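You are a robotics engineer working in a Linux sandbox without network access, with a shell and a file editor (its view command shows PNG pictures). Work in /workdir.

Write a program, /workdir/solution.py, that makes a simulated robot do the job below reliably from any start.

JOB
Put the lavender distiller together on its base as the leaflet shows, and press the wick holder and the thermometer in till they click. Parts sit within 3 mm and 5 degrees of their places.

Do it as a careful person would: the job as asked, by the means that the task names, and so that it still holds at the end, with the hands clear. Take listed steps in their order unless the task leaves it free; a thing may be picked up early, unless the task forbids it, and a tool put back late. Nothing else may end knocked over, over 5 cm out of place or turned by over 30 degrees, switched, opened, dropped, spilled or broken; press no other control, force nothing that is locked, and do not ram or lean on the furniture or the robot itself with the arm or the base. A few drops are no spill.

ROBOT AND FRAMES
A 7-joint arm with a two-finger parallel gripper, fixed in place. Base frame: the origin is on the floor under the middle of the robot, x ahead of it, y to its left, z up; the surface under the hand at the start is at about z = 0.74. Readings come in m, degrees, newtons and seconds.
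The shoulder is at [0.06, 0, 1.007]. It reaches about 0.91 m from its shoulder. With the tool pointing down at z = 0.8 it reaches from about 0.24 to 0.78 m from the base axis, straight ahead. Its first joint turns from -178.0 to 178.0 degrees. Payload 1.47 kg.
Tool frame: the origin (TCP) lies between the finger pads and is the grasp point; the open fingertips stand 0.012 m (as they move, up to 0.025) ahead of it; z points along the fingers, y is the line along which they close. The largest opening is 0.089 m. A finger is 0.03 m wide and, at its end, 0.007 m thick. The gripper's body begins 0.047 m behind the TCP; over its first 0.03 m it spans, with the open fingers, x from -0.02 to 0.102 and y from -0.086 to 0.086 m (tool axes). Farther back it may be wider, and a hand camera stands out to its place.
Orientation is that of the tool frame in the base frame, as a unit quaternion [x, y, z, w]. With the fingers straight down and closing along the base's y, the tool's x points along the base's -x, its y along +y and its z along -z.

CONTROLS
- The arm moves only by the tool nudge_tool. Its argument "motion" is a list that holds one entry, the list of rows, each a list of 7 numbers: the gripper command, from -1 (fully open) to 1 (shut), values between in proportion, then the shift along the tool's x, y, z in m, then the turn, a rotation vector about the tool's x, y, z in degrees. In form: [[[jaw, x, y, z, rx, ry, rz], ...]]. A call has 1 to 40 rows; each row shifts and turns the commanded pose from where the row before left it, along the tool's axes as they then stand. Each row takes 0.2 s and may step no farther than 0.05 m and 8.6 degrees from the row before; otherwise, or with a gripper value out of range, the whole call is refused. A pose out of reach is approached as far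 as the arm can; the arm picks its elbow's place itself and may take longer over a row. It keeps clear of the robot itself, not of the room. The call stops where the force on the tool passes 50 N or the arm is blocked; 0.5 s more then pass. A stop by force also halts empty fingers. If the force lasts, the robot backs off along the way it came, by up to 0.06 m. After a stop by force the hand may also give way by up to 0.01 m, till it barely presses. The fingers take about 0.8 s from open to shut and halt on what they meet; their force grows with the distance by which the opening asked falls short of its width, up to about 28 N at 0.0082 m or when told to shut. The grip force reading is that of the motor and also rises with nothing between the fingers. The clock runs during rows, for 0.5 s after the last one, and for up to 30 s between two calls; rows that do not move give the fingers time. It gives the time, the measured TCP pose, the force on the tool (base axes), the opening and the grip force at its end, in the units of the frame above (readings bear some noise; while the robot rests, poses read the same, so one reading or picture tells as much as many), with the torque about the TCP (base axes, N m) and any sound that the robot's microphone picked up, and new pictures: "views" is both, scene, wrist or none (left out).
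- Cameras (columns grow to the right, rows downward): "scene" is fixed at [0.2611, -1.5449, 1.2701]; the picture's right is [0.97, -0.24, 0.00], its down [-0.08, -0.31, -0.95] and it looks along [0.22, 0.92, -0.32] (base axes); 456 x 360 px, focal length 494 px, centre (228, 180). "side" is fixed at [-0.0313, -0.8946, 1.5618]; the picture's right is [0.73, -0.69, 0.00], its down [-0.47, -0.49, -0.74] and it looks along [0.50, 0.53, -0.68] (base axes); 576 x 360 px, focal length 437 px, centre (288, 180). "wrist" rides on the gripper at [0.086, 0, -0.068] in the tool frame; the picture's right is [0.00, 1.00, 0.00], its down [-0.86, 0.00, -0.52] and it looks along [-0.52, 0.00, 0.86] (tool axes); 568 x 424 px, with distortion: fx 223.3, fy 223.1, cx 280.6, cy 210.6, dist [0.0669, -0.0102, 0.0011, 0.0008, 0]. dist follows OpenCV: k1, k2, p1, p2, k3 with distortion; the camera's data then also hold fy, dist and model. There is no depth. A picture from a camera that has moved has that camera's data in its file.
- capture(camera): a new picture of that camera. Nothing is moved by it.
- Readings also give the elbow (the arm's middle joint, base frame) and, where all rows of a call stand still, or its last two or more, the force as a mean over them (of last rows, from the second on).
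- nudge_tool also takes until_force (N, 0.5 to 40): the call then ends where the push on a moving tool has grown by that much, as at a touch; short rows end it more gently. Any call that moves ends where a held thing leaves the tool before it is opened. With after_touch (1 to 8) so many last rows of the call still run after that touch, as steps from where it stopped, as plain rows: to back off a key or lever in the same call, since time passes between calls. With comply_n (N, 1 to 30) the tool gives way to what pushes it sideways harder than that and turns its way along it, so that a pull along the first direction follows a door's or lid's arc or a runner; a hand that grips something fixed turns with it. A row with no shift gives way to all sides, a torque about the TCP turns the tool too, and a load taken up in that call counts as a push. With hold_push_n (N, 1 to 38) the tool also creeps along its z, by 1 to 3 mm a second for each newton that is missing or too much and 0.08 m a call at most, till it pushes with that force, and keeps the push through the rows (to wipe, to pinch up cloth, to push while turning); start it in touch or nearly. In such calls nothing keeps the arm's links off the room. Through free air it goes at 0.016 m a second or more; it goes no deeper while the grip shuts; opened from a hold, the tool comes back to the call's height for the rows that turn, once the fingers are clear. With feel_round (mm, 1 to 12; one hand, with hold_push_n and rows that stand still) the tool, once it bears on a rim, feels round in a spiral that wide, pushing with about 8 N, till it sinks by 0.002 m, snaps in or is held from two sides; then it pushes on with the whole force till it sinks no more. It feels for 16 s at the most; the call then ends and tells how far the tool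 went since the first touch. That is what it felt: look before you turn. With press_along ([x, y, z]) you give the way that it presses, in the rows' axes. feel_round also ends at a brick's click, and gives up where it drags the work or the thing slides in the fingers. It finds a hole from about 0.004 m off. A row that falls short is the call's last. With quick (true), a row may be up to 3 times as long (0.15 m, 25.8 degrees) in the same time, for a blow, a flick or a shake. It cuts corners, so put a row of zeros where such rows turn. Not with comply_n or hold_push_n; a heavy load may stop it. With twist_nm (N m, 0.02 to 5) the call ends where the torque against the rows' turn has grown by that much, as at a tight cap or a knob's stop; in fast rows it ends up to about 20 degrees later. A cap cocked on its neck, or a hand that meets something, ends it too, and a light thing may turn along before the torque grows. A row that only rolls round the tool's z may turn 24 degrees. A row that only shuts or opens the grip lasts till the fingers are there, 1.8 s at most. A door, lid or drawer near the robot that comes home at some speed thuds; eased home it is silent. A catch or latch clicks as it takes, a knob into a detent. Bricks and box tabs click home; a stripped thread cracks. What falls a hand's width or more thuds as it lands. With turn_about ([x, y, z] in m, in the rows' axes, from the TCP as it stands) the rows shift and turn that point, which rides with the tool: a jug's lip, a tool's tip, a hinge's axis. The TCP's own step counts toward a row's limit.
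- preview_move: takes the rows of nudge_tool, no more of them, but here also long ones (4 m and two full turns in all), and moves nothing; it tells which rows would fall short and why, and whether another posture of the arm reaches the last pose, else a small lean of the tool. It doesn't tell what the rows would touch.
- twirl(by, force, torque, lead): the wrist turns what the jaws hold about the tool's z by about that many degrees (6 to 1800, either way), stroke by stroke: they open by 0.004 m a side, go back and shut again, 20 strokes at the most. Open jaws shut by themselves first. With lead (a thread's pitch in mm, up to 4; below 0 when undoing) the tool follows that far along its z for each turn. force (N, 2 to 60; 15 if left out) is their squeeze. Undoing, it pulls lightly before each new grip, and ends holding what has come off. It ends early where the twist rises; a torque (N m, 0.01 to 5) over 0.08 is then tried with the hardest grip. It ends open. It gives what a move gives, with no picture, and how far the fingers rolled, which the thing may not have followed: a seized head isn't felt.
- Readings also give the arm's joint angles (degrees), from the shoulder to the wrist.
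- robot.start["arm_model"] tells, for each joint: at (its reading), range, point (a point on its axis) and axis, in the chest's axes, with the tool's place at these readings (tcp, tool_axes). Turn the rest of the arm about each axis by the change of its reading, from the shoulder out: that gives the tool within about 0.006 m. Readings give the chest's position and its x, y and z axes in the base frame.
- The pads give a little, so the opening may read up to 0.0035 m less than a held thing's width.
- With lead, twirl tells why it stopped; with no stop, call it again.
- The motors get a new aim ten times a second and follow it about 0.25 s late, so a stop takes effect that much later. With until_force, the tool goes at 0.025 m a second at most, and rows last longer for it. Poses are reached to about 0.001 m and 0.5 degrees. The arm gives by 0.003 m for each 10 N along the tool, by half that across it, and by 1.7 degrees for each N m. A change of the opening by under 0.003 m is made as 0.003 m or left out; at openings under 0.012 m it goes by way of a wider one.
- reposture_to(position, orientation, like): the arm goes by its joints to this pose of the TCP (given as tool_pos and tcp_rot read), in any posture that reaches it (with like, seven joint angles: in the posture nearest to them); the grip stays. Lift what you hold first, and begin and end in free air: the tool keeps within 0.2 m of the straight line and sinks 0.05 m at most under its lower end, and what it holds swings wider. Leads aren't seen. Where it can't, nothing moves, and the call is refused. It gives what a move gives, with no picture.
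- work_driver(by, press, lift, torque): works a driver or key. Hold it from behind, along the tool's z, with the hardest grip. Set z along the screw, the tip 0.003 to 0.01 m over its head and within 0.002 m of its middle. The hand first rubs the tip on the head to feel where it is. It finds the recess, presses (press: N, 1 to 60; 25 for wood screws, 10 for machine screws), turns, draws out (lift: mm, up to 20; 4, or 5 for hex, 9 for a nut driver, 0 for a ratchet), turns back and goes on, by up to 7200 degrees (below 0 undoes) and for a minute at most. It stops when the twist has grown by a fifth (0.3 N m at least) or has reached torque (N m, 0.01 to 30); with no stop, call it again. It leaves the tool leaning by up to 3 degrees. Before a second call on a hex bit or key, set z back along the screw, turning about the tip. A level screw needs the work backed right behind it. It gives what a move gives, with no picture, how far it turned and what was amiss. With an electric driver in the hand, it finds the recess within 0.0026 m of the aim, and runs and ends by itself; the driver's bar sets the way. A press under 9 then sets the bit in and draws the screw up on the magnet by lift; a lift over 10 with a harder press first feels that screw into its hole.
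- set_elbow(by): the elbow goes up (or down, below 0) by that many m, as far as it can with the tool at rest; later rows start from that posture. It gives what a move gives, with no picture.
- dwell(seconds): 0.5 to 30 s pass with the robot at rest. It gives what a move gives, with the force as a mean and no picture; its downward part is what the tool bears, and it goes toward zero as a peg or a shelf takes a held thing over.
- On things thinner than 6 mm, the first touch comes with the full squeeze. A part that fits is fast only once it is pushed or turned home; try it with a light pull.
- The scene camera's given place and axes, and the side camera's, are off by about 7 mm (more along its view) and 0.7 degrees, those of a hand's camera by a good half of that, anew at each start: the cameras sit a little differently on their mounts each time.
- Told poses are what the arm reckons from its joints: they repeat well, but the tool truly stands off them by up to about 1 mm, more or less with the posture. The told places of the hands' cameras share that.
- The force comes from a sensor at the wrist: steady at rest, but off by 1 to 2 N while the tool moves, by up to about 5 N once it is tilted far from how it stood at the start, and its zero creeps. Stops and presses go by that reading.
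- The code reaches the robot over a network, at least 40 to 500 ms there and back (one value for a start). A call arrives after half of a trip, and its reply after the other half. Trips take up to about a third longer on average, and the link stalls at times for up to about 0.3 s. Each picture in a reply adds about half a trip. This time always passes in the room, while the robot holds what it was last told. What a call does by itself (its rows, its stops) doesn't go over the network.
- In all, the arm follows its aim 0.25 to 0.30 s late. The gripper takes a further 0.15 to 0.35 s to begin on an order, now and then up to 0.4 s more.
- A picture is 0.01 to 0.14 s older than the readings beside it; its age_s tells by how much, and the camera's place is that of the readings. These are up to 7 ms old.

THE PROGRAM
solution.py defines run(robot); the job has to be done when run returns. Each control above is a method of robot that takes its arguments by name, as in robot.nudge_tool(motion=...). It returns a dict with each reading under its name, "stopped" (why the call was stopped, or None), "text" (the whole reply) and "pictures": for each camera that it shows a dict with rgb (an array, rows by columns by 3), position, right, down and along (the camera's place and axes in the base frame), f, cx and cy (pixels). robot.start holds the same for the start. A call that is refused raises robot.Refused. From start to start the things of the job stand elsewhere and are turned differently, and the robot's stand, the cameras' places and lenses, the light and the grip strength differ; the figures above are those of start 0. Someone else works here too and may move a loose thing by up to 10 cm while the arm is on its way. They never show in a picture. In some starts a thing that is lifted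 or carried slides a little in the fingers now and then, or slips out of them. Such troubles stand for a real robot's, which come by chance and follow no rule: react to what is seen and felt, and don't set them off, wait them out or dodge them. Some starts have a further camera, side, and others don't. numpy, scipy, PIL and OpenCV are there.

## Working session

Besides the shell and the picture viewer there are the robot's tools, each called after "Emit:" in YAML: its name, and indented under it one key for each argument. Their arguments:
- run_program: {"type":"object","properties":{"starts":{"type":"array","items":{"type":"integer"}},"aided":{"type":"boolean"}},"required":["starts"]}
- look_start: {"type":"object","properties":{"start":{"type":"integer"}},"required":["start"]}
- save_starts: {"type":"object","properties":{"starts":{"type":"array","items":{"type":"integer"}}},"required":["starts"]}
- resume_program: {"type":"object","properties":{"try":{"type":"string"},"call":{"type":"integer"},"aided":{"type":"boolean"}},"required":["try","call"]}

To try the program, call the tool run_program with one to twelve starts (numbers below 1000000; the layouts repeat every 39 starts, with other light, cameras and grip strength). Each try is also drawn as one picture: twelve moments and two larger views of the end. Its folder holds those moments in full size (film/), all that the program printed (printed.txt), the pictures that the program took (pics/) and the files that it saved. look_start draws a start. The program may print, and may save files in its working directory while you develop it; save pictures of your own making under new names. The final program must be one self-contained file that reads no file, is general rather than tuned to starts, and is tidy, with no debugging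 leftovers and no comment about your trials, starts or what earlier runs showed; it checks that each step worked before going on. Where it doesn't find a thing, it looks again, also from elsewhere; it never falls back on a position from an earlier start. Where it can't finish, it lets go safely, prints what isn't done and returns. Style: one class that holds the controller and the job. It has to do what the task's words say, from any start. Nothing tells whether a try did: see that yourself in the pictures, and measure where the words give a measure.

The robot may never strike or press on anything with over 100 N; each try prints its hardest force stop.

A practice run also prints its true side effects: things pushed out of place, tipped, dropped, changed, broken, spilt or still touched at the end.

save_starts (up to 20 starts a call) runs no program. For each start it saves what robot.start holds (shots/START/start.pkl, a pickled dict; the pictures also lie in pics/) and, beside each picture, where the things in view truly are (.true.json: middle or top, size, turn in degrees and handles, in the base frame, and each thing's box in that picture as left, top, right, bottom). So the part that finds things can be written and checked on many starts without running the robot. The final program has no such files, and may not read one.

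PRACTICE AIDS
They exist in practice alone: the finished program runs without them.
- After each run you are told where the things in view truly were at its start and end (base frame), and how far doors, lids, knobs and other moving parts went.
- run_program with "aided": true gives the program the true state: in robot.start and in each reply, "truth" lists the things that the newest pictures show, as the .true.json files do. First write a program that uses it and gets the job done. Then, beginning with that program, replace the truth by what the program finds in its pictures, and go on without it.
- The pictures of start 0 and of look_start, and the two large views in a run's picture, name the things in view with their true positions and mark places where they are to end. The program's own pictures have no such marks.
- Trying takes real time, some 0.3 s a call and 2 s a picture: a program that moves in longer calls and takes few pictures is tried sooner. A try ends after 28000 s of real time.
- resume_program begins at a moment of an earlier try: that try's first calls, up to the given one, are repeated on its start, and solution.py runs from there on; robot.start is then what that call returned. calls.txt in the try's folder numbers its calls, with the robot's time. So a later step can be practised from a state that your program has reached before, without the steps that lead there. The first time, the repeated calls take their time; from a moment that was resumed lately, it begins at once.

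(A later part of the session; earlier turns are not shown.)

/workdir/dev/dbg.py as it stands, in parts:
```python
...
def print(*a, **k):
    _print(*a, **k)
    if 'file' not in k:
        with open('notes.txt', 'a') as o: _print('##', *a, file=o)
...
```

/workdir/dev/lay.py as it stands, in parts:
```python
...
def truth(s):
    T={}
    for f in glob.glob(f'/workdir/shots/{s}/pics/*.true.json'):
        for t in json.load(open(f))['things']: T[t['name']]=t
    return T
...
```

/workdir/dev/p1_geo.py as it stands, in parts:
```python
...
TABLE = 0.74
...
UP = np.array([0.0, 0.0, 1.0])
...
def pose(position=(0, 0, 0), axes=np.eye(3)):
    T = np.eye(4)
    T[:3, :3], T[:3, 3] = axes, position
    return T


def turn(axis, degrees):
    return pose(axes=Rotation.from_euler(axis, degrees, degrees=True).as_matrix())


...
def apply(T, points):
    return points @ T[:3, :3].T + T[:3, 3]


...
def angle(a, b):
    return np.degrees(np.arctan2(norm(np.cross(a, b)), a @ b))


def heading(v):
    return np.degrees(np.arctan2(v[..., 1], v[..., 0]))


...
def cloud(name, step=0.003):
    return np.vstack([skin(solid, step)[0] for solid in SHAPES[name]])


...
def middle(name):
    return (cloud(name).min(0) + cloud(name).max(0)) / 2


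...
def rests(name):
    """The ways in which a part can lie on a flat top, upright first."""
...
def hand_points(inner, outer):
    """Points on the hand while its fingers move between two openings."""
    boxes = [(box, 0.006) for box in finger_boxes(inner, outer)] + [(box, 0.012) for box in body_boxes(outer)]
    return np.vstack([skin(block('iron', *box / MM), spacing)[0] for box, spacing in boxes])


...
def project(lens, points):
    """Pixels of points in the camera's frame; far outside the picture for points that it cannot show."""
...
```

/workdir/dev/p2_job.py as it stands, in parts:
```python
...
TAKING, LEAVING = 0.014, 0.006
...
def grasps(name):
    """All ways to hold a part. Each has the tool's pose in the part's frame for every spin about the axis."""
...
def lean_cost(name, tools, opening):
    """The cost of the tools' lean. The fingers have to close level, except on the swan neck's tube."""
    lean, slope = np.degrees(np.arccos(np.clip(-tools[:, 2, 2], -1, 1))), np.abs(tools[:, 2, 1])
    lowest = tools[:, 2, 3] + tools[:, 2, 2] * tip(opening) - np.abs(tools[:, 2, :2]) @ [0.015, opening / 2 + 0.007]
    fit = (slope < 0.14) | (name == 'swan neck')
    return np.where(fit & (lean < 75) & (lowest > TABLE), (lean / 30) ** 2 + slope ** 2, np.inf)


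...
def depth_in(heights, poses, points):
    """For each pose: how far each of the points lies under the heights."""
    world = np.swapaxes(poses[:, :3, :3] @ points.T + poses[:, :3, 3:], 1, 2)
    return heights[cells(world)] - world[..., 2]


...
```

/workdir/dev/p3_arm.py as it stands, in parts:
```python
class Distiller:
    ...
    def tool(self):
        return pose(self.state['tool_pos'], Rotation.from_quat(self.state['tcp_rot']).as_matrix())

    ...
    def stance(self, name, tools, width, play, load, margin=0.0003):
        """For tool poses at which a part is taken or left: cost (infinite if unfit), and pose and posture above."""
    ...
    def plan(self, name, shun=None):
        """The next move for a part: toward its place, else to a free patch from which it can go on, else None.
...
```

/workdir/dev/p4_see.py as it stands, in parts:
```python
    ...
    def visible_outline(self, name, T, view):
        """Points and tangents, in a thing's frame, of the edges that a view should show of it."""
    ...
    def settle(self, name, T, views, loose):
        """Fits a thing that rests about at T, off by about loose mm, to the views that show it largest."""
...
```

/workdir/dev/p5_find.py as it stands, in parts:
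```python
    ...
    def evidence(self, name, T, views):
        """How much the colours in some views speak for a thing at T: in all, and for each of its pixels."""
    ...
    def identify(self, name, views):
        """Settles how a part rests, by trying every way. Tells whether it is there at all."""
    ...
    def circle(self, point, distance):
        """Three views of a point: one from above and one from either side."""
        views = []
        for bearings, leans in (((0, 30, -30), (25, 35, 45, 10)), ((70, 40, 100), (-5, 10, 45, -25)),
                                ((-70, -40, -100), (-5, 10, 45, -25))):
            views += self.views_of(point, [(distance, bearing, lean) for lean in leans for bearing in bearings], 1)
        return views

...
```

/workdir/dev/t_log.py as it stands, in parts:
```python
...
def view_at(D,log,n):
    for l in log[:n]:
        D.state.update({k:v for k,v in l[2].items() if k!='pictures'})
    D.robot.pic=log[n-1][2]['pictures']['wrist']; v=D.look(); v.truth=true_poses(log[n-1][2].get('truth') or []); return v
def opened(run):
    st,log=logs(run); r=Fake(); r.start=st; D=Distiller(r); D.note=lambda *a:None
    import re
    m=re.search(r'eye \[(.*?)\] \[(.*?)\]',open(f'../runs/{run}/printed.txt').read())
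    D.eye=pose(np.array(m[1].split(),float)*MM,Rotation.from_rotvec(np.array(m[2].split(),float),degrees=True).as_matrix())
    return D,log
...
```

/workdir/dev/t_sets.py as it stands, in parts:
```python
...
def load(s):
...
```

```bash
cd /workdir; cat /tmp/drop.txt; cat runs/015_start24/notes.txt | tail -22; echo; tail -32 runs/015_start38/notes.txt
```

```text
Traceback (most recent call last):
  File "/workdir/dev/t_drop.py", line 25, in <module>
    try: part,m=D.next_move(n)
                ^^^^^^^^^^^
AttributeError: 'Distiller' object has no attribute 'next_move'
67 width burner 16.8 of 18.0
69 load burner moved [-0.3  0.3 -0.1] q 0.63 alt [-0.4  0.3 -0.5] [-0.1 -0.9 -0. ] q 0.67  vs truth [-1.2  0.1  0.3] tilt 0.7/0.0
71 load burner moved [-0.   0.3  0.7] q 0.55 alt [-0.   0.3  1. ] [-0.1 -0.3 -0. ] q 0.63  vs truth [-1.2  0.6  1.2] tilt 0.3/1.0
71 refine base moved [0.4 0.  0.2] [ 0.3 -0.  -0. ] q 0.76 e 0.5 vs truth [ 1.1  0.4 -0.3]
73 sink burner [-0.5 -0.6  2.3] [-0.1, 0.1, -0.4] [-0.02, -0.02, 0.0]
78 placed burner free [-0.3  0.2 -0.2] tilt 0.2 q 0.76 true [-76.4  -1.   16.2] tilt 0.0 seen [-75.1  -0.7  16. ]
78 refine burner moved [ 0.   0.9 -0.1] [-0.  0.  0.] q 0.76 e 2.3 vs truth [ 1.3  0.6 -0.3]
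78 plan flask True cost 0.9 lean 0 [ 15.  -3.   0. 125.  -0.  57.   1.]
81 refine flask moved [ 0.1 -0.3 -0. ] [-0.   0.1 -0. ] q 0.81 e 2.6 vs truth [ 0.7  0.4 -0.1]
83 refine flask moved [-0.5 -0.  -0. ] [ 0.   0.2 -0. ] q 0.55 e 2.1 vs truth [ 0.3  0.4 -0.1]
85 width flask 17.2 of 18.0
87 load flask moved [ 0.4  0.2 -0.3] q 0.69 alt [ 0.5  0.2 -0.5] [-0.2 -0.  -0. ] q 0.70  vs truth [ 0.2 -0.5  0.1] tilt 0.4/0.0
89 load flask moved [-0.2 -0.   0.1] q 0.75 alt [-0.3 -0.   0.3] [ 0.1 -0.4  0. ] q 0.75  vs truth [ 0.8 -0.6  0.2] tilt 0.1/0.0
89 refine base moved [-0.2 -0.  -0.3] [-0.  -0.2 -0.1] q 0.81 e 0.3 vs truth [ 0.8  0.4 -0.6]
91 sink flask [0.2 0.6 1.3] [0.0, -0.2, 0.5] [0.01, -0.01, 0.0]
96 placed flask free [1.1 1.4 2.1] tilt 1.6 q 0.66 true [74.6  0.3 16.4] tilt 0.0 seen [74.9  0.9 16. ]
96 refine flask moved [-0.   0.1  0.3] [0.1 0.4 0. ] q 0.62 e 1.3 vs truth [ 0.6  0.4 -0.1]
104 identify wick holder 0.86 tilt 88 off 1; 0.67 tilt 64 off 154; 0.65 tilt 137 off 51;
104 refine wick holder moved [-0.  0. -0.] [ 0.1 -0.   0.1] q 0.67 e 1.6 vs truth [ 0.8  0.1 -0.1]
## the wick holder cannot be taken where it is
## Not done: wick holder, funnel, pot, stand, sieve, bucket, column, worm, basket, lid, helmet, swan neck, thermometer
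## calls 105 pics 37 real 239 cpu 43 sim 196.9 eye [-0.5 -0.7  3.2] [ 0.2  0.2 -0.3]

168 refine wick holder moved [ 0.2 -0.1 -0. ] [-0. -0.  0.] q 0.69 e 1.6 vs truth [-0.8 -0.9 -0.3]
170 refine wick holder moved [-0.3 -0.1 -0. ] [ 0. -0. -0.] q 0.53 e 0.9 vs truth [-1.  -1.1 -0.4]
172 width wick holder 18.0 of 18.0
174 load wick holder moved [0.2 0.1 0.4] q 0.47 alt [-0.1  0.1  1.6] [-0.  -0.1 -0. ] q 0.56  vs truth [-1.9  0.4  0.7] tilt 0.2/0.0
176 load wick holder moved [-0.   0.1  0.1] q 0.47 alt [-0.1  0.1  0.8] [ 0.  -0.1  0. ] q 0.50  vs truth [-1.3 -0.4  0.5] tilt 0.2/0.0
176 refine base moved [ 0.2  0.2 -0. ] [ 0.2 -0.1  0. ] q 0.72 e 0.4 vs truth [ 0.1 -0.4  0. ]
176 refine burner moved [ 0.2 -0.2  0. ] [ 0. -0. -0.] q 0.86 e 3.2 vs truth [ 0.1 -0.5  0.4]
178 sink wick holder [0.1 0.  0.3] [0.0, -0.2, 0.5] [0.03, -0.01, 0.01]
179 press wick holder 10 [0.2 0.1 0. ]  z 0.8122 [-0.3, -0.4, 1.1] true z [[0.778, 0.801], [0.75, 0.802]]
186 sink None [0.2 0.2 1.2] [-0.1, -0.4, 1.1] [0.02, 0.0, 0.0]
187 press None 26 [-0.   0.2  0. ] snap z 0.8191 [-1.1, -1.6, 23.7] true z [[0.777, 0.8], [0.75, 0.802]]
190 placed wick holder free [-0.5 -0.2 -0.7] tilt 0.6 q 0.75 true [-75.7   0.7  36.8] tilt 0.0 seen [-75.3   0.3  37. ]
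190 refine wick holder moved [-0.3  0.1 -0.1] [-0.  0.  0.] q 0.74 e 0.9 vs truth [-0.4 -0.5  0.1]
198 identify funnel 0.54 tilt 69 off 77; 0.35 tilt 0 off 62; 0.33 tilt 179 off 116;
198 refine funnel moved [ 0.3 -0.   0.4] [ 1.  -1.3 -0.3] q 0.37 e 1.6 vs truth [12.2 10.1 -0.4]
198 plan funnel True cost 1.6 lean 14 [ 50. -10.   0. 144.  -6.  32.  17.]
201 refine funnel moved [ 1.6 -0.8  0.6] [ 1.5 -1.9 -5.9] q 0.45 e 1.9 vs truth [12.8 10.4 -0.4]
203 refine funnel moved [0.2 0.5 0.4] [ 0.6 -1.   0.7] q 0.44 e 1.5 vs truth [13.  10.7 -0.4]
205 width funnel 32.5 of 34.0
207 load funnel moved [ 0.1  0.  -0.1] q 0.38 alt [-1.1 -0.1  2.7] [ 0.1 -3.6 -0.1] q 0.42  vs truth [16.4 -2.2  6.3] tilt 74.6/63.0
211 load funnel moved [ 0.3 -0.   0.1] q 0.35 alt [ 0.6 -0.   0.5] [ 0.  -0.2 -0.1] q 0.42  vs truth [16.4 -2.9  6. ] tilt 0.4/136.0
211 refine base moved [-0.9 -0.1  0. ] [-0.2  0.2  0. ] q 0.72 e 0.3 vs truth [-0.8 -0.3  0.1]
211 refine flask moved [-0.2 -0.2  0.1] [ 0.2 -0.1 -0. ] q 0.54 e 1.8 vs truth [-0.1 -1.2  0.3]
213 sink funnel [-0.8  0.4  1.6] [0.5, -1.9, 0.6] [0.18, 0.1, -0.07]
218 placed funnel free [-1.7  1.  -0.5] tilt 0.6 q 0.16 true [257.9  10.3   4.5] tilt 63.0 seen [75.2 -0.4 60. ]
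218 refine funnel moved [-0.2  0.2 -0.1] [ 0. -0. -0.] q 0.15 e -1.2 vs truth [-158.   116.1   64.4]
228 identify funnel 0.51 tilt 179 off 116; 0.37 tilt 65 off 31; 0.35 tilt 0 off 62;
228 refine funnel moved [ 0.   0.1 -0.2] [-0.  -0.1  0. ] q 0.38 e 1.3 vs truth [-157.2  116.2   63.9]
## funnel: the funnel did not stay in its place
## the funnel cannot be taken where it is
## Not done: funnel, pot, stand, sieve, bucket, column, worm, basket, lid, helmet, swan neck, thermometer
## calls 229 pics 71 real 487 cpu 59 sim 478.5 eye [-3.9  3.3 -0.8] [-0.2 -0.2  0.2]
```

View /workdir/runs/015_start38/film.png

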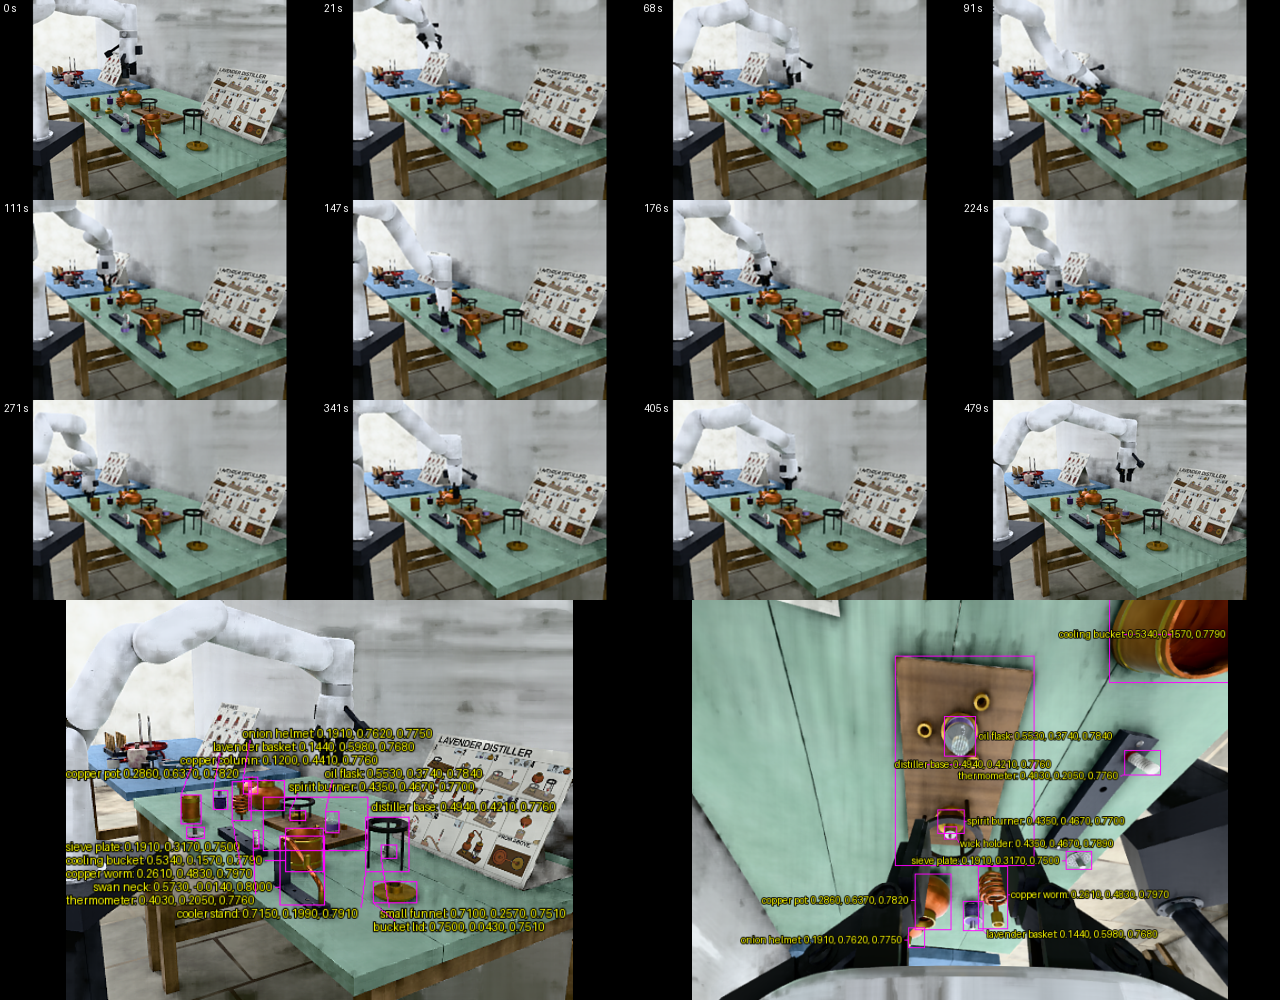

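```bash
cd /workdir/dev; cat t_ov2.py; cat t_truth.py; sed -n 195,220p ../runs/015_start38/trace.txt | cut -c1-200
```

```text
exec(open('t_log.py').read().split("if __name__")[0])
# usage: name RUN:n ... ; overlays the outline at the true pose (centred between the fingers) ; all solids crisp if C=1
name=sys.argv[1]; ims=[]
if os.environ.get('C'):
    for s in SHAPES[name]: s.sharp=9
for a in sys.argv[2:]:
    run,ns=a.split(':'); D,log=opened(run)
    for n in map(int,ns.split(',')):
        v=view_at(D,log,n); tr=v.truth[name]; T=shifted(tr,[-.001,0,-.001]) if tr[2,2]<.9 or name in SYMMETRY else pose(tr[:3,3]+[-.001,0,-.001]); D.at={}
        T,q=D.fit(name,T,[v],(1,1,1,.5,.5,.5),None,(4,3,2,2))
        p,_=D.visible_outline(name,T,v); px=project(D.lens,apply(inv(v.told@D.eye)@T,p))
        c=project(D.lens,apply(inv(v.told@D.eye)@T,middle(name))).astype(int); R=int(os.environ.get('R',80)); x0,y0=np.clip(c-R,0,D.lens.size-2*R)
        im=cv2.resize(v.picture['rgb'][y0:y0+2*R,x0:x0+2*R,::-1],(400,400),interpolation=cv2.INTER_CUBIC); im2=im.copy()
        for u in (px-[x0,y0]+.5)*200/R: cv2.circle(im2,tuple(u.astype(int)),1,(0,0,255),-1)
        cv2.putText(im,f'{run[4:]}:{n} q{q:.2f}',(4,14),0,.5,(0,0,255)); ims.append(np.vstack([im,im2]))
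cv2.imwrite('/tmp/o.png',np.hstack(ims))
import numpy as np
NAMES={'distiller base':'base','spirit burner':'burner','oil flask':'flask','small funnel':'funnel','cooler stand':'stand','copper pot':'pot','sieve plate':'sieve','copper column':'column','lavender basket':'basket','onion helmet':'helmet','cooling bucket':'bucket','copper worm':'worm','bucket lid':'lid','swan neck':'swan neck','wick holder':'wick holder','thermometer':'thermometer'}
def true_poses(things):
    out={}
    for t in things:
        if t['name'] not in NAMES: continue
        n=NAMES[t['name']]; yaw=t['yaw']; tilt=t['tilt']
        if tilt>20 and n=='wick holder': yaw+=180
        T=turn('z',yaw)@turn('y',tilt)
        mid=np.array([0,0,middle(n)[2]]) if n!='swan neck' else np.array([0,0,.054])
        T[:3,3]=np.array(t['centre'])-T[:3,:3]@mid
        if tilt==0 and abs(t['foot_top_z'][0]-T[2,3])<.002: T[2,3]=t['foot_top_z'][0]
        out[n]=T
    return out
def with_fixtures(out):
    if 'thermometer' in out: out['rack']=raised(out['thermometer'],-.010)@pose((-.0828,0,0))
    if 'swan neck' in out: out['cradle']=raised(out['swan neck'],-.006)
    return out
195 capture t=0.0 real=0.8 p=None w=None F=None q=None   
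196 reposture_to t=414.7 real=2.2 p=[0.3527, 0.3364, 0.8953] w=0.0093 F=[-0.2, -0.2, 0.4] q=[52.0, 2.0, -3.0, 126.7, -0.1, 53.4, 0.2]   
197 reposture_to t=417.1 real=1.8 p=[0.3532, 0.3366, 0.8962] w=0.0093 F=[0.0, -0.4, 0.3] q=[50.4, 1.8, -3.4, 126.9, 6.0, 53.1, 64.2]   
198 capture t=0.0 real=1.0 p=None w=None F=None q=None   
199 nudge_tool t=420.4 real=1.7 p=[0.3532, 0.3366, 0.8961] w=0.0484 F=[-0.2, -0.3, 0.3] q=[50.4, 1.8, -3.4, 126.9, 6.0, 53.1, 64.1]   
200 reposture_to t=422.4 real=1.1 p=[0.3449, 0.3291, 0.903] w=0.0484 F=[0.2, 0.5, 0.0] q=[51.8, -10.4, -1.9, 144.3, -6.2, 31.4, 17.4]   
201 capture t=0.0 real=0.8 p=None w=None F=None q=None   
202 nudge_tool t=427.9 real=4.1 p=[0.3447, 0.3292, 0.806] w=0.0484 F=[0.1, 0.3, 0.0] q=[49.0, 4.3, -1.3, 149.0, -23.4, 11.1, 38.6] 6  
203 capture t=0.0 real=1.0 p=None w=None F=None q=None   
204 nudge_tool t=432.2 real=2.4 p=[0.344, 0.3291, 0.7699] w=0.0484 F=[-0.1, 0.1, -0.2] q=[54.7, 11.7, -10.2, 148.1, -42.1, 2.7, 54.6] 3.5  
205 nudge_tool t=434.5 real=2.1 p=[0.3438, 0.3292, 0.7699] w=0.0325 F=[-0.1, 0.2, -0.2] q=[54.7, 11.7, -10.2, 148.1, -42.1, 2.7, 54.6]   
206 nudge_tool t=437.4 real=4.1 p=[0.3432, 0.3289, 0.9035] w=0.0325 F=[0.1, 0.4, -0.2] q=[50.5, -11.9, 0.0, 147.1, -12.2, 27.5, 28.4]   
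207 capture t=0.0 real=0.9 p=None w=None F=None q=None   
208 reposture_to t=440.0 real=3.0 p=[0.4634, 0.3423, 0.9152] w=0.0325 F=[0.0, -0.6, -0.4] q=[34.6, 15.3, -1.0, 107.2, 20.3, 61.0, 45.2]   
209 reposture_to t=442.7 real=3.1 p=[0.5618, 0.3617, 0.9798] w=0.0325 F=[0.7, -1.7, -0.3] q=[16.1, 42.2, 1.9, 67.4, 50.3, 93.6, 62.8]   
210 reposture_to t=443.8 real=1.3 p=[0.5617, 0.3615, 0.9305] w=0.0325 F=[0.9, -1.6, 0.0] q=[16.3, 44.7, 2.1, 70.9, 50.3, 89.6, 58.6]   
211 capture t=0.0 real=0.9 p=None w=None F=None q=None   
212 nudge_tool t=448.8 real=6.9 p=[0.5612, 0.3609, 0.8488] w=0.0325 F=[0.8, -2.4, -0.8] q=[16.5, 50.9, 2.4, 72.9, 50.4, 83.9, 52.9] 5  
213 nudge_tool t=452.3 real=4.2 p=[0.5611, 0.3611, 0.8355] w=0.0325 F=[0.5, -1.9, 0.6] q=[16.6, 52.2, 2.5, 72.8, 50.3, 83.1, 52.2] 3.5 stopped in row 13: the force on the tool changed by as much as wa
214 nudge_tool t=453.8 real=2.3 p=[0.5611, 0.361, 0.8355] w=0.04 F=[0.7, -1.9, -0.3] q=[16.6, 52.1, 2.5, 72.8, 50.3, 83.1, 52.2]   
215 nudge_tool t=457.1 real=2.2 p=[0.5615, 0.3613, 0.8993] w=0.04 F=[0.6, -1.9, -0.2] q=[16.0, 46.7, 2.9, 72.2, 49.7, 87.1, 56.8]   
216 capture t=0.0 real=0.8 p=None w=None F=None q=None   
217 nudge_tool t=459.8 real=1.8 p=[0.5615, 0.3614, 0.9299] w=0.04 F=[0.7, -1.9, -0.4] q=[15.7, 44.5, 3.1, 71.2, 49.5, 89.1, 59.3]   
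218 capture t=0.0 real=0.8 p=None w=None F=None q=None   
219 reposture_to t=463.0 real=2.9 p=[0.5411, 0.3362, 0.9139] w=0.04 F=[0.3, -0.6, -0.1] q=[28.1, 23.3, -0.6, 97.5, 25.9, 59.3, 28.9]   
220 reposture_to t=464.7 real=0.7 p=[0.5061, 0.3365, 0.9679] w=0.04 F=[0.1, 0.5, -0.5] q=[35.0, 2.1, 2.0, 123.9, 0.2, 29.1, -0.5]   
```

```bash
cd /workdir/dev; export OMP_NUM_THREADS=1; cat t_log.py; cat > t_ov3.py <<'EOF'
exec(open('t_log.py').read().split("if __name__")[0])
# usage: name RUN n1,n2 ; overlays the believed pose from notes.pkl
name,run,ns=sys.argv[1:4]; ims=[]
D,log=opened(run); notes,eye,ground=pickle.load(open(f'../runs/{run}/notes.pkl','rb')); D.eye=eye
for n in map(int,ns.split(',')):
    v=view_at(D,log,n); m=[x for x in notes if x[0]<=n and x[2]==name][-1]
    T=v.tool@m[3][1] if m[1]=='load' else m[4][name]; D.at={}
    p,_=D.visible_outline(name,T,v); px=project(D.lens,apply(inv(v.told@D.eye)@T,p))
    c=project(D.lens,apply(inv(v.told@D.eye)@T,middle(name))).astype(int); R=int(os.environ.get('R',80)); x0,y0=np.clip(c-R,0,D.lens.size-2*R)
    im=cv2.resize(v.picture['rgb'][y0:y0+2*R,x0:x0+2*R,::-1],(300,300),interpolation=cv2.INTER_CUBIC); im2=im.copy()
    for u in (px-[x0,y0]+.5)*150/R: cv2.circle(im2,tuple(u.astype(int)),1,(0,0,255),-1)
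    cv2.putText(im,f'{run[4:]}:{n}',(4,14),0,.5,(0,0,255)); ims.append(np.vstack([im,im2]))
cv2.imwrite('/tmp/o.png',np.hstack(ims))
EOF
R=60 python3 t_ov3.py funnel 015_start38 198,201,203,207,211
```

```text
exec(open('t_sets.py').read())
np.set_printoptions(precision=1,suppress=True,linewidth=200)
def logs(run):
    st,log=pickle.load(open(f'../runs/{run}/log.pkl','rb')); return st,[l for l in log if not isinstance(l[2],str)]
def view_at(D,log,n):
    for l in log[:n]:
        D.state.update({k:v for k,v in l[2].items() if k!='pictures'})
    D.robot.pic=log[n-1][2]['pictures']['wrist']; v=D.look(); v.truth=true_poses(log[n-1][2].get('truth') or []); return v
def opened(run):
    st,log=logs(run); r=Fake(); r.start=st; D=Distiller(r); D.note=lambda *a:None
    import re
    m=re.search(r'eye \[(.*?)\] \[(.*?)\]',open(f'../runs/{run}/printed.txt').read())
    D.eye=pose(np.array(m[1].split(),float)*MM,Rotation.from_rotvec(np.array(m[2].split(),float),degrees=True).as_matrix())
    return D,log
if __name__=='__main__' and 't_log' in sys.argv[0]:
    ims=[]; cache={}
    for a in sys.argv[1:]:
        run,ns=a.split(':'); log=logs(run)[1]
        for n in map(int,ns.split(',')):
            im=log[n-1][2]['pictures']['wrist']['rgb'][110:370,150:410,::-1]; im=cv2.resize(im,(400,400),interpolation=cv2.INTER_CUBIC); cv2.putText(im,f'{run[4:]}:{n}',(4,14),0,.5,(0,0,255)); ims.append(im)
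    ims+=[ims[0]*0]*(-len(ims)%4)
    cv2.imwrite('/tmp/o.png',np.vstack([np.hstack(ims[i:i+4]) for i in range(0,len(ims),4)]))
```

View /tmp/o.png

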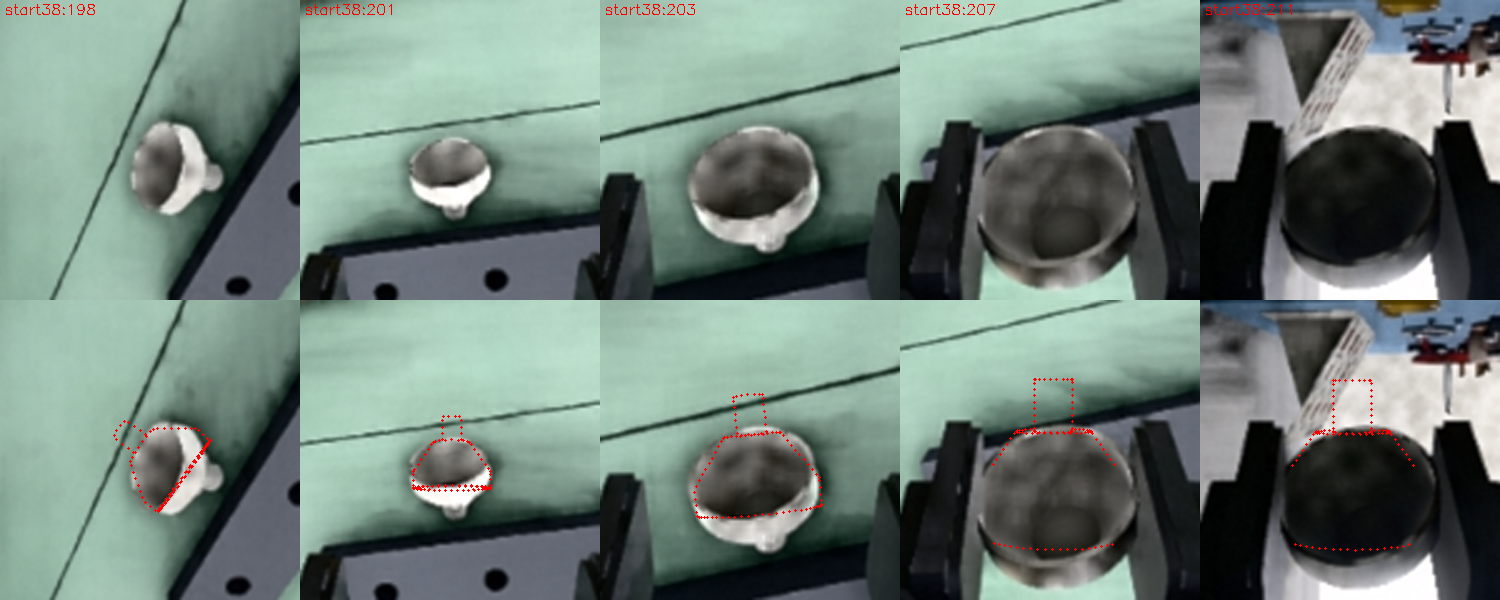

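```bash
cd /workdir/dev; export OMP_NUM_THREADS=1; grep -n capture ../runs/015_start38/trace.txt | sed -n '55,75p' | cut -d' ' -f1 | tr '\n' ' '; cat > t_q.py <<'EOF'
exec(open('t_log.py').read().split("if __name__")[0])
run='015_start38'; name='funnel'
D,log=opened(run); notes,eye,ground=pickle.load(open(f'../runs/{run}/notes.pkl','rb')); D.eye=eye
caps=[k+1 for k,l in enumerate(log) if l[0]=='capture']
for end,prev in ((198,190),(228,218)):
    views=[view_at(D,log,n) for n in caps if prev<n<=end]
    D.at=dict([x for x in notes if x[0]<=prev][-1][4])
    T=[x for x in notes if x[0]==198][-1][4][name] if end==198 else None
    tr=views[-1].truth[name]; c=apply(tr,middle(name))
    print(len(views),[int(angle(r[:3,2],UP)) for r in rests(name)],c*1e3, T is not None and apply(T,middle(name))*1e3, T is not None and heading(T[:3,2]))
    for rest in rests(name):
      for a in range(0,360,360 if abs(rest[2,2])>.99 else 20):
        t=time.time();S=pose([*(c if T is None else apply(T,middle(name)))[:2],TABLE])@turn('z',a)@rest
        F,q=D.settle(name,S,views,3); F2,q2=D.settle(name,F,views,3)
        print(a,int(angle(rest[:3,2],UP)),'-> %d %d q %.2f e %.1f'%(heading(F[:3,2]),angle(F[:3,2],UP),q,D.evidence(name,F,views)[1]),'-> %d %d q %.2f e %.1f'%(heading(F2[:3,2]),angle(F2[:3,2],UP),q2,D.evidence(name,F2,views)[1]),(apply(F2,middle(name))-c)*1e3,'%.2fs'%(time.time()-t))
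EOF
python3 t_q.py
```

```text
170:170 174:174 176:176 183:183 190:190 193:193 195:195 198:198 201:201 203:203 207:207 211:211 216:216 218:218 222:222 225:225 228:228 3 [0, 62, 180] [342. 326. 751.] [354.2 336.1 750.6] -142.63147065660496
0 0 -> 27 0 q 0.24 e 0.8 -> 35 0 q 0.27 e 0.9 [11.3  7.8  4.1] 0.08s
0 62 -> 2 63 q 0.14 e 0.1 -> 5 65 q 0.21 e 0.3 [8.4 9.7 0.1] 0.07s
20 62 -> 24 67 q 0.18 e -0.1 -> 33 75 q 0.28 e 0.5 [8.9 6.4 0.3] 0.07s
40 62 -> 41 66 q 0.19 e -0.2 -> 44 78 q 0.43 e 0.7 [8.2 6.2 0.4] 0.07s
60 62 -> 56 68 q 0.18 e -0.2 -> 49 80 q 0.42 e 0.7 [8.2 6.5 0. ] 0.07s
80 62 -> 83 65 q 0.17 e 0.2 -> 86 65 q 0.20 e 0.3 [12.4  6.5 -0. ] 0.07s
100 62 -> 101 64 q 0.20 e 0.4 -> 101 67 q 0.25 e 0.5 [13.   6.5  0.6] 0.07s
120 62 -> 120 65 q 0.20 e 0.6 -> 121 67 q 0.22 e 0.7 [11.9  8.3  1. ] 0.07s
140 62 -> 139 64 q 0.26 e 0.9 -> 138 65 q 0.28 e 0.9 [11.2  8.   0.8] 0.07s
160 62 -> 156 61 q 0.26 e 0.9 -> 153 61 q 0.27 e 1.1 [12.9  7.8  0.6] 0.07s
180 62 -> -179 59 q 0.27 e 1.4 -> 178 55 q 0.33 e 1.6 [12.8  7.3  1.1] 0.07s
200 62 -> -156 63 q 0.37 e 1.6 -> -153 66 q 0.39 e 1.6 [11.4  9.   0.2] 0.07s
220 62 -> -142 66 q 0.32 e 1.6 -> -143 69 q 0.35 e 1.6 [12.3  9.3 -0.5] 0.07s
240 62 -> -119 65 q 0.32 e 1.5 -> -117 67 q 0.36 e 1.6 [ 8.4 12.   0.1] 0.07s
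260 62 -> -99 65 q 0.32 e 1.4 -> -104 67 q 0.32 e 1.6 [ 8.4 10.7  0.2] 0.07s
280 62 -> -76 62 q 0.24 e 0.8 -> -72 62 q 0.25 e 0.8 [11.2 11.7  1. ] 0.07s
300 62 -> -64 63 q 0.25 e 0.6 -> -66 65 q 0.28 e 0.6 [11.9 12.3  0.4] 0.07s
320 62 -> -40 63 q 0.21 e 0.6 -> -42 64 q 0.23 e 0.7 [10.2  9.7  0.4] 0.07s
340 62 -> -22 64 q 0.19 e 0.2 -> -22 65 q 0.19 e 0.4 [10.5 10.3 -0.7] 0.07s
0 180 -> -146 179 q 0.22 e 0.8 -> -155 179 q 0.31 e 1.0 [9.4 7.4 4.7] 0.06s
3 [0, 62, 180] [710. 257. 751.] False False
0 0 -> -169 0 q 0.13 e 0.7 -> 175 0 q 0.14 e 0.8 [-2.4  1.2  4.6] 0.04s
0 62 -> 2 62 q 0.23 e 1.3 -> 11 62 q 0.23 e 1.4 [-0.1 -0.7  0.1] 0.04s
20 62 -> 24 63 q 0.36 e 1.6 -> 33 67 q 0.43 e 1.6 [-4.6 -0.2 -0. ] 0.04s
40 62 -> 42 63 q 0.65 e 1.9 -> 42 63 q 0.65 e 1.8 [-1.7 -0.1 -0.1] 0.04s
60 62 -> 44 63 q 0.63 e 1.8 -> 42 63 q 0.65 e 1.9 [-1.7 -0.2 -0.1] 0.04s
80 62 -> 80 62 q 0.30 e 1.3 -> 80 61 q 0.31 e 1.4 [ 2.7 -3.3  0. ] 0.04s
100 62 -> 101 61 q 0.30 e 1.1 -> 104 60 q 0.30 e 1.1 [ 1.3 -2.   0.1] 0.04s
120 62 -> 120 61 q 0.27 e 1.1 -> 120 60 q 0.32 e 1.2 [ 2.2 -3.6  0.1] 0.04s
140 62 -> 142 61 q 0.23 e 0.5 -> 145 61 q 0.25 e 0.4 [-2.4  1.7 -0.1] 0.04s
160 62 -> 162 62 q 0.27 e 0.6 -> 168 62 q 0.29 e 0.7 [2.9 3.4 0.1] 0.04s
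180 62 -> 173 61 q 0.18 e 0.3 -> 164 61 q 0.24 e 0.6 [ 3.  -1.5  0.2] 0.04s
200 62 -> -149 62 q 0.22 e 0.6 -> -134 63 q 0.28 e 1.0 [ 2.   4.2 -0. ] 0.04s
220 62 -> -128 64 q 0.27 e 0.8 -> -118 67 q 0.38 e 1.2 [ 0.8  4.6 -0. ] 0.04s
240 62 -> -108 62 q 0.38 e 1.1 -> -101 64 q 0.44 e 1.5 [ 0.5  4.1 -0.2] 0.04s
260 62 -> -98 64 q 0.44 e 1.4 -> -99 66 q 0.48 e 1.5 [-0.6  4.9 -0.1] 0.04s
280 62 -> -86 62 q 0.37 e 1.3 -> -95 64 q 0.47 e 1.6 [ 0.2  4.6 -0.1] 0.04s
300 62 -> -66 61 q 0.27 e 0.7 -> -69 61 q 0.32 e 0.6 [-3.  -0.6 -0. ] 0.04s
320 62 -> -37 61 q 0.21 e 0.9 -> -37 61 q 0.21 e 0.8 [-0.2 -0.1  0.1] 0.04s
340 62 -> -12 61 q 0.30 e 1.1 -> -6 61 q 0.25 e 1.2 [-0.8 -1.2 -0. ] 0.04s
0 180 -> 84 179 q 0.31 e 0.8 -> 82 179 q 0.31 e 0.8 [0.3 0.3 4.6] 0.04s
```

```bash
cd /workdir/dev; export OMP_NUM_THREADS=1; cat > t_q.py <<'EOF'
exec(open('t_log.py').read().split("if __name__")[0])
run='015_start24'; name='wick holder'
D,log=opened(run); notes,eye,ground=pickle.load(open(f'../runs/{run}/notes.pkl','rb')); D.eye=eye; D.ground=ground
caps=[k+1 for k,l in enumerate(log) if l[0]=='capture']
views=[view_at(D,log,n) for n in caps if 96<n<=104]
D.at=dict(notes[-1][4]); print({n:(T[:3,3]*1e3).round() for n,T in D.at.items()})
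D.identify(name,views); print(D.at[name]*[1,1,1,1e3])
print(apply(D.at[name],cloud(name))[:,2].min())
D.done={'burner':0,'flask':0}
t=time.time();m=D.plan(name); print(m, time.time()-t)
here=D.at[name][None]
for g in grasps(name):
    tools=(here[:,None]@g.tools).reshape(-1,4,4); lc=lean_cost(name,tools,g.width+TAKING)
    if lc.min()<np.inf:
        c,_,_=D.stance(name,tools,g.width,TAKING,apply(inv(g.tools[0]),cloud(name,.008)))
        k=lc.argmin(); hand=hand_points(g.width,g.width+TAKING); d=depth_in(D.maps.tight,tools[k][None],hand)[0]
        print('%.1f w%.1f'%(g.cost,g.width*1e3),lc.min().round(1),c.min(),'depth %.1f'%(d.max()*1e3),hand[d.argmax()]*1e3)
EOF
python3 t_q.py | head -70
```

```text
{'base': array([502., 378., 739.]), 'leaflet': array([855., 260., 742.]), 'rack': array([345., 265., 740.]), 'cradle': array([574., -13., 740.]), 'bucket': array([632., 150., 739.]), 'pot': array([448., 685., 739.]), 'helmet': array([209., 711., 739.]), 'lid': array([819., 145., 740.]), 'worm': array([230., 409., 740.]), 'basket': array([303., 519., 740.]), 'stand': array([721., 255., 739.]), 'column': array([174., 503., 739.]), 'swan neck': array([573., -13., 745.]), 'sieve': array([ 62., 590., 740.]), 'funnel': array([403., 107., 740.]), 'thermometer': array([404., 206., 750.]), 'wick holder': array([254., 357., 749.]), 'burner': array([434., 412., 756.]), 'flask': array([570., 346., 756.])}
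[[  -0.     0.9   -0.4  253. ]
 [  -0.    -0.4   -0.9  356.8]
 [  -1.    -0.     0.   748.6]
 [   0.     0.     0.  1000. ]]
0.7398051213105095
None 1.0732777118682861
2.8 w18.0 0.0 inf depth 13.8 [-15. -23.  25.]
2.1 w18.0 0.0 inf depth 15.3 [-15. -23.  25.]
1.7 w18.0 0.0 inf depth 17.3 [-15. -23.  25.]
3.0 w18.0 0.0 inf depth 13.8 [-15. -23.  25.]
2.2 w18.0 0.0 inf depth 15.3 [-15. -23.  25.]
1.8 w18.0 0.0 inf depth 17.3 [-15. -23.  25.]
1.5 w18.0 0.0 inf depth 20.3 [-15. -23.  25.]
3.0 w18.0 0.0 inf depth 13.8 [-10. -23.  25.]
2.2 w18.0 0.0 inf depth 15.3 [-10. -23.  25.]
1.8 w18.0 0.0 inf depth 17.3 [-10. -23.  25.]
3.2 w18.0 0.0 inf depth 13.7 [-15. -23.  25.]
2.4 w18.0 0.0 inf depth 15.2 [-15. -23.  25.]
2.0 w18.0 0.0 inf depth 17.2 [-15. -23.  25.]
1.7 w18.0 0.0 inf depth 20.2 [-15. -23.  25.]
3.2 w18.0 0.0 inf depth 20.0 [-16.   40.3 -20. ]
2.4 w18.0 0.0 inf depth 21.5 [-16.   40.3 -20. ]
2.0 w18.0 0.0 inf depth 23.5 [-16.   40.3 -20. ]
3.6 w18.0 0.0 inf depth 13.7 [-15. -23.  25.]
2.8 w18.0 0.0 inf depth 15.2 [-15. -23.  25.]
2.4 w18.0 0.0 inf depth 17.2 [-15. -23.  25.]
2.1 w18.0 0.0 inf depth 20.2 [-15. -23.  25.]
3.6 w18.0 0.0 inf depth 47.6 [-15.  28.   8.]
2.9 w18.0 0.0 inf depth 49.1 [-15.  28.   8.]
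2.5 w18.0 0.0 inf depth 51.1 [-15.  28.   8.]
2.1 w18.0 0.3 inf depth 17.9 [ 15.  -13.7  25. ]
1.8 w18.0 0.3 inf depth 19.3 [ 15.  -13.7  25. ]
2.3 w18.0 0.3 inf depth 19.0 [ 15.  -13.7  25. ]
1.9 w18.0 0.3 inf depth 20.5 [ 15.  -18.3  25. ]
2.3 w18.0 0.3 inf depth 16.7 [ 15.  -13.7  25. ]
1.9 w18.0 0.3 inf depth 18.1 [ 15.  -13.7  25. ]
1.6 w18.0 0.3 inf depth 20.1 [ 15.  -13.7  25. ]
2.5 w18.0 0.3 inf depth 19.9 [ 15. -23.  25.]
2.5 w18.0 0.3 inf depth 15.8 [ 15.  -13.7  25. ]
2.1 w18.0 0.3 inf depth 17.3 [ 15.  -13.7  25. ]
1.9 w18.0 0.3 inf depth 19.2 [ 15.  -18.3  25. ]
2.9 w18.0 0.3 inf depth 14.9 [ 15.  -18.3  25. ]
2.5 w18.0 0.3 inf depth 16.4 [ 15.  -18.3  25. ]
2.3 w18.0 0.3 inf depth 18.3 [ 15.  -18.3  25. ]
2.1 w18.0 0.7 inf depth 19.7 [ 15.  -13.7  25. ]
2.2 w18.0 0.7 inf depth 18.0 [ 15.  -13.7  25. ]
1.8 w18.0 0.7 inf depth 19.4 [ 15.  -13.7  25. ]
2.4 w18.0 0.7 inf depth 16.7 [ 15.  -18.3  25. ]
2.0 w18.0 0.7 inf depth 18.1 [ 15.  -18.3  25. ]
1.8 w18.0 0.7 inf depth 19.9 [ 15.  -18.3  25. ]
2.8 w18.0 0.7 inf depth 15.5 [ 15.  -18.3  25. ]
2.4 w18.0 0.7 inf depth 16.8 [ 15.  -18.3  25. ]
2.2 w18.0 0.7 inf depth 18.6 [ 15.  -18.3  25. ]
2.1 w18.0 1.2 inf depth 19.2 [ 15.  -13.7  25. ]
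2.4 w18.0 1.2 inf depth 17.5 [ 15.  -18.3  25. ]
2.0 w18.0 1.2 inf depth 18.8 [ 15.  -18.3  25. ]
2.7 w18.0 1.2 inf depth 15.9 [ 15.  -18.3  25. ]
2.3 w18.0 1.2 inf depth 17.2 [ 15.  -18.3  25. ]
2.1 w18.0 1.2 inf depth 18.8 [ 15.  -18.3  25. ]
2.1 w18.0 1.8 inf depth 20.2 [ 15.  -13.7  25. ]
2.3 w18.0 1.8 inf depth 18.2 [ 15.  -18.3  25. ]
1.9 w18.0 1.8 inf depth 19.3 [ 15.  -18.3  25. ]
2.7 w18.0 1.8 inf depth 16.3 [ 15.  -18.3  25. ]
2.3 w18.0 1.8 inf depth 17.4 [ 15.  -18.3  25. ]
2.1 w18.0 1.8 inf depth 18.9 [ 15.  -18.3  25. ]
2.3 w18.0 2.6 inf depth 18.8 [ 15.  -18.3  25. ]
1.9 w18.0 2.6 inf depth 19.7 [ 15.  -18.3  25. ]
2.7 w18.0 2.6 inf depth 16.5 [ 15.  -18.3  25. ]
2.3 w18.0 2.6 inf depth 17.5 [ 15.  -18.3  25. ]Traceback (most recent call last):
  File "/workdir/dev/t_q.py", line 17, in <module>
    print('%.1f w%.1f'%(g.cost,g.width*1e3),lc.min().round(1),c.min(),'depth %.1f'%(d.max()*1e3),hand[d.argmax()]*1e3)
    ~~~~~^^^^^^^^^^^^^^^^^^^^^^^^^^^^^^^^^^^^^^^^^^^^^^^^^^^^^^^^^^^^^^^^^^^^^^^^^^^^^^^^^^^^^^^^^^^^^^^^^^^^^^^^^^^^^
BrokenPipeError: [Errno 32] Broken pipe
```

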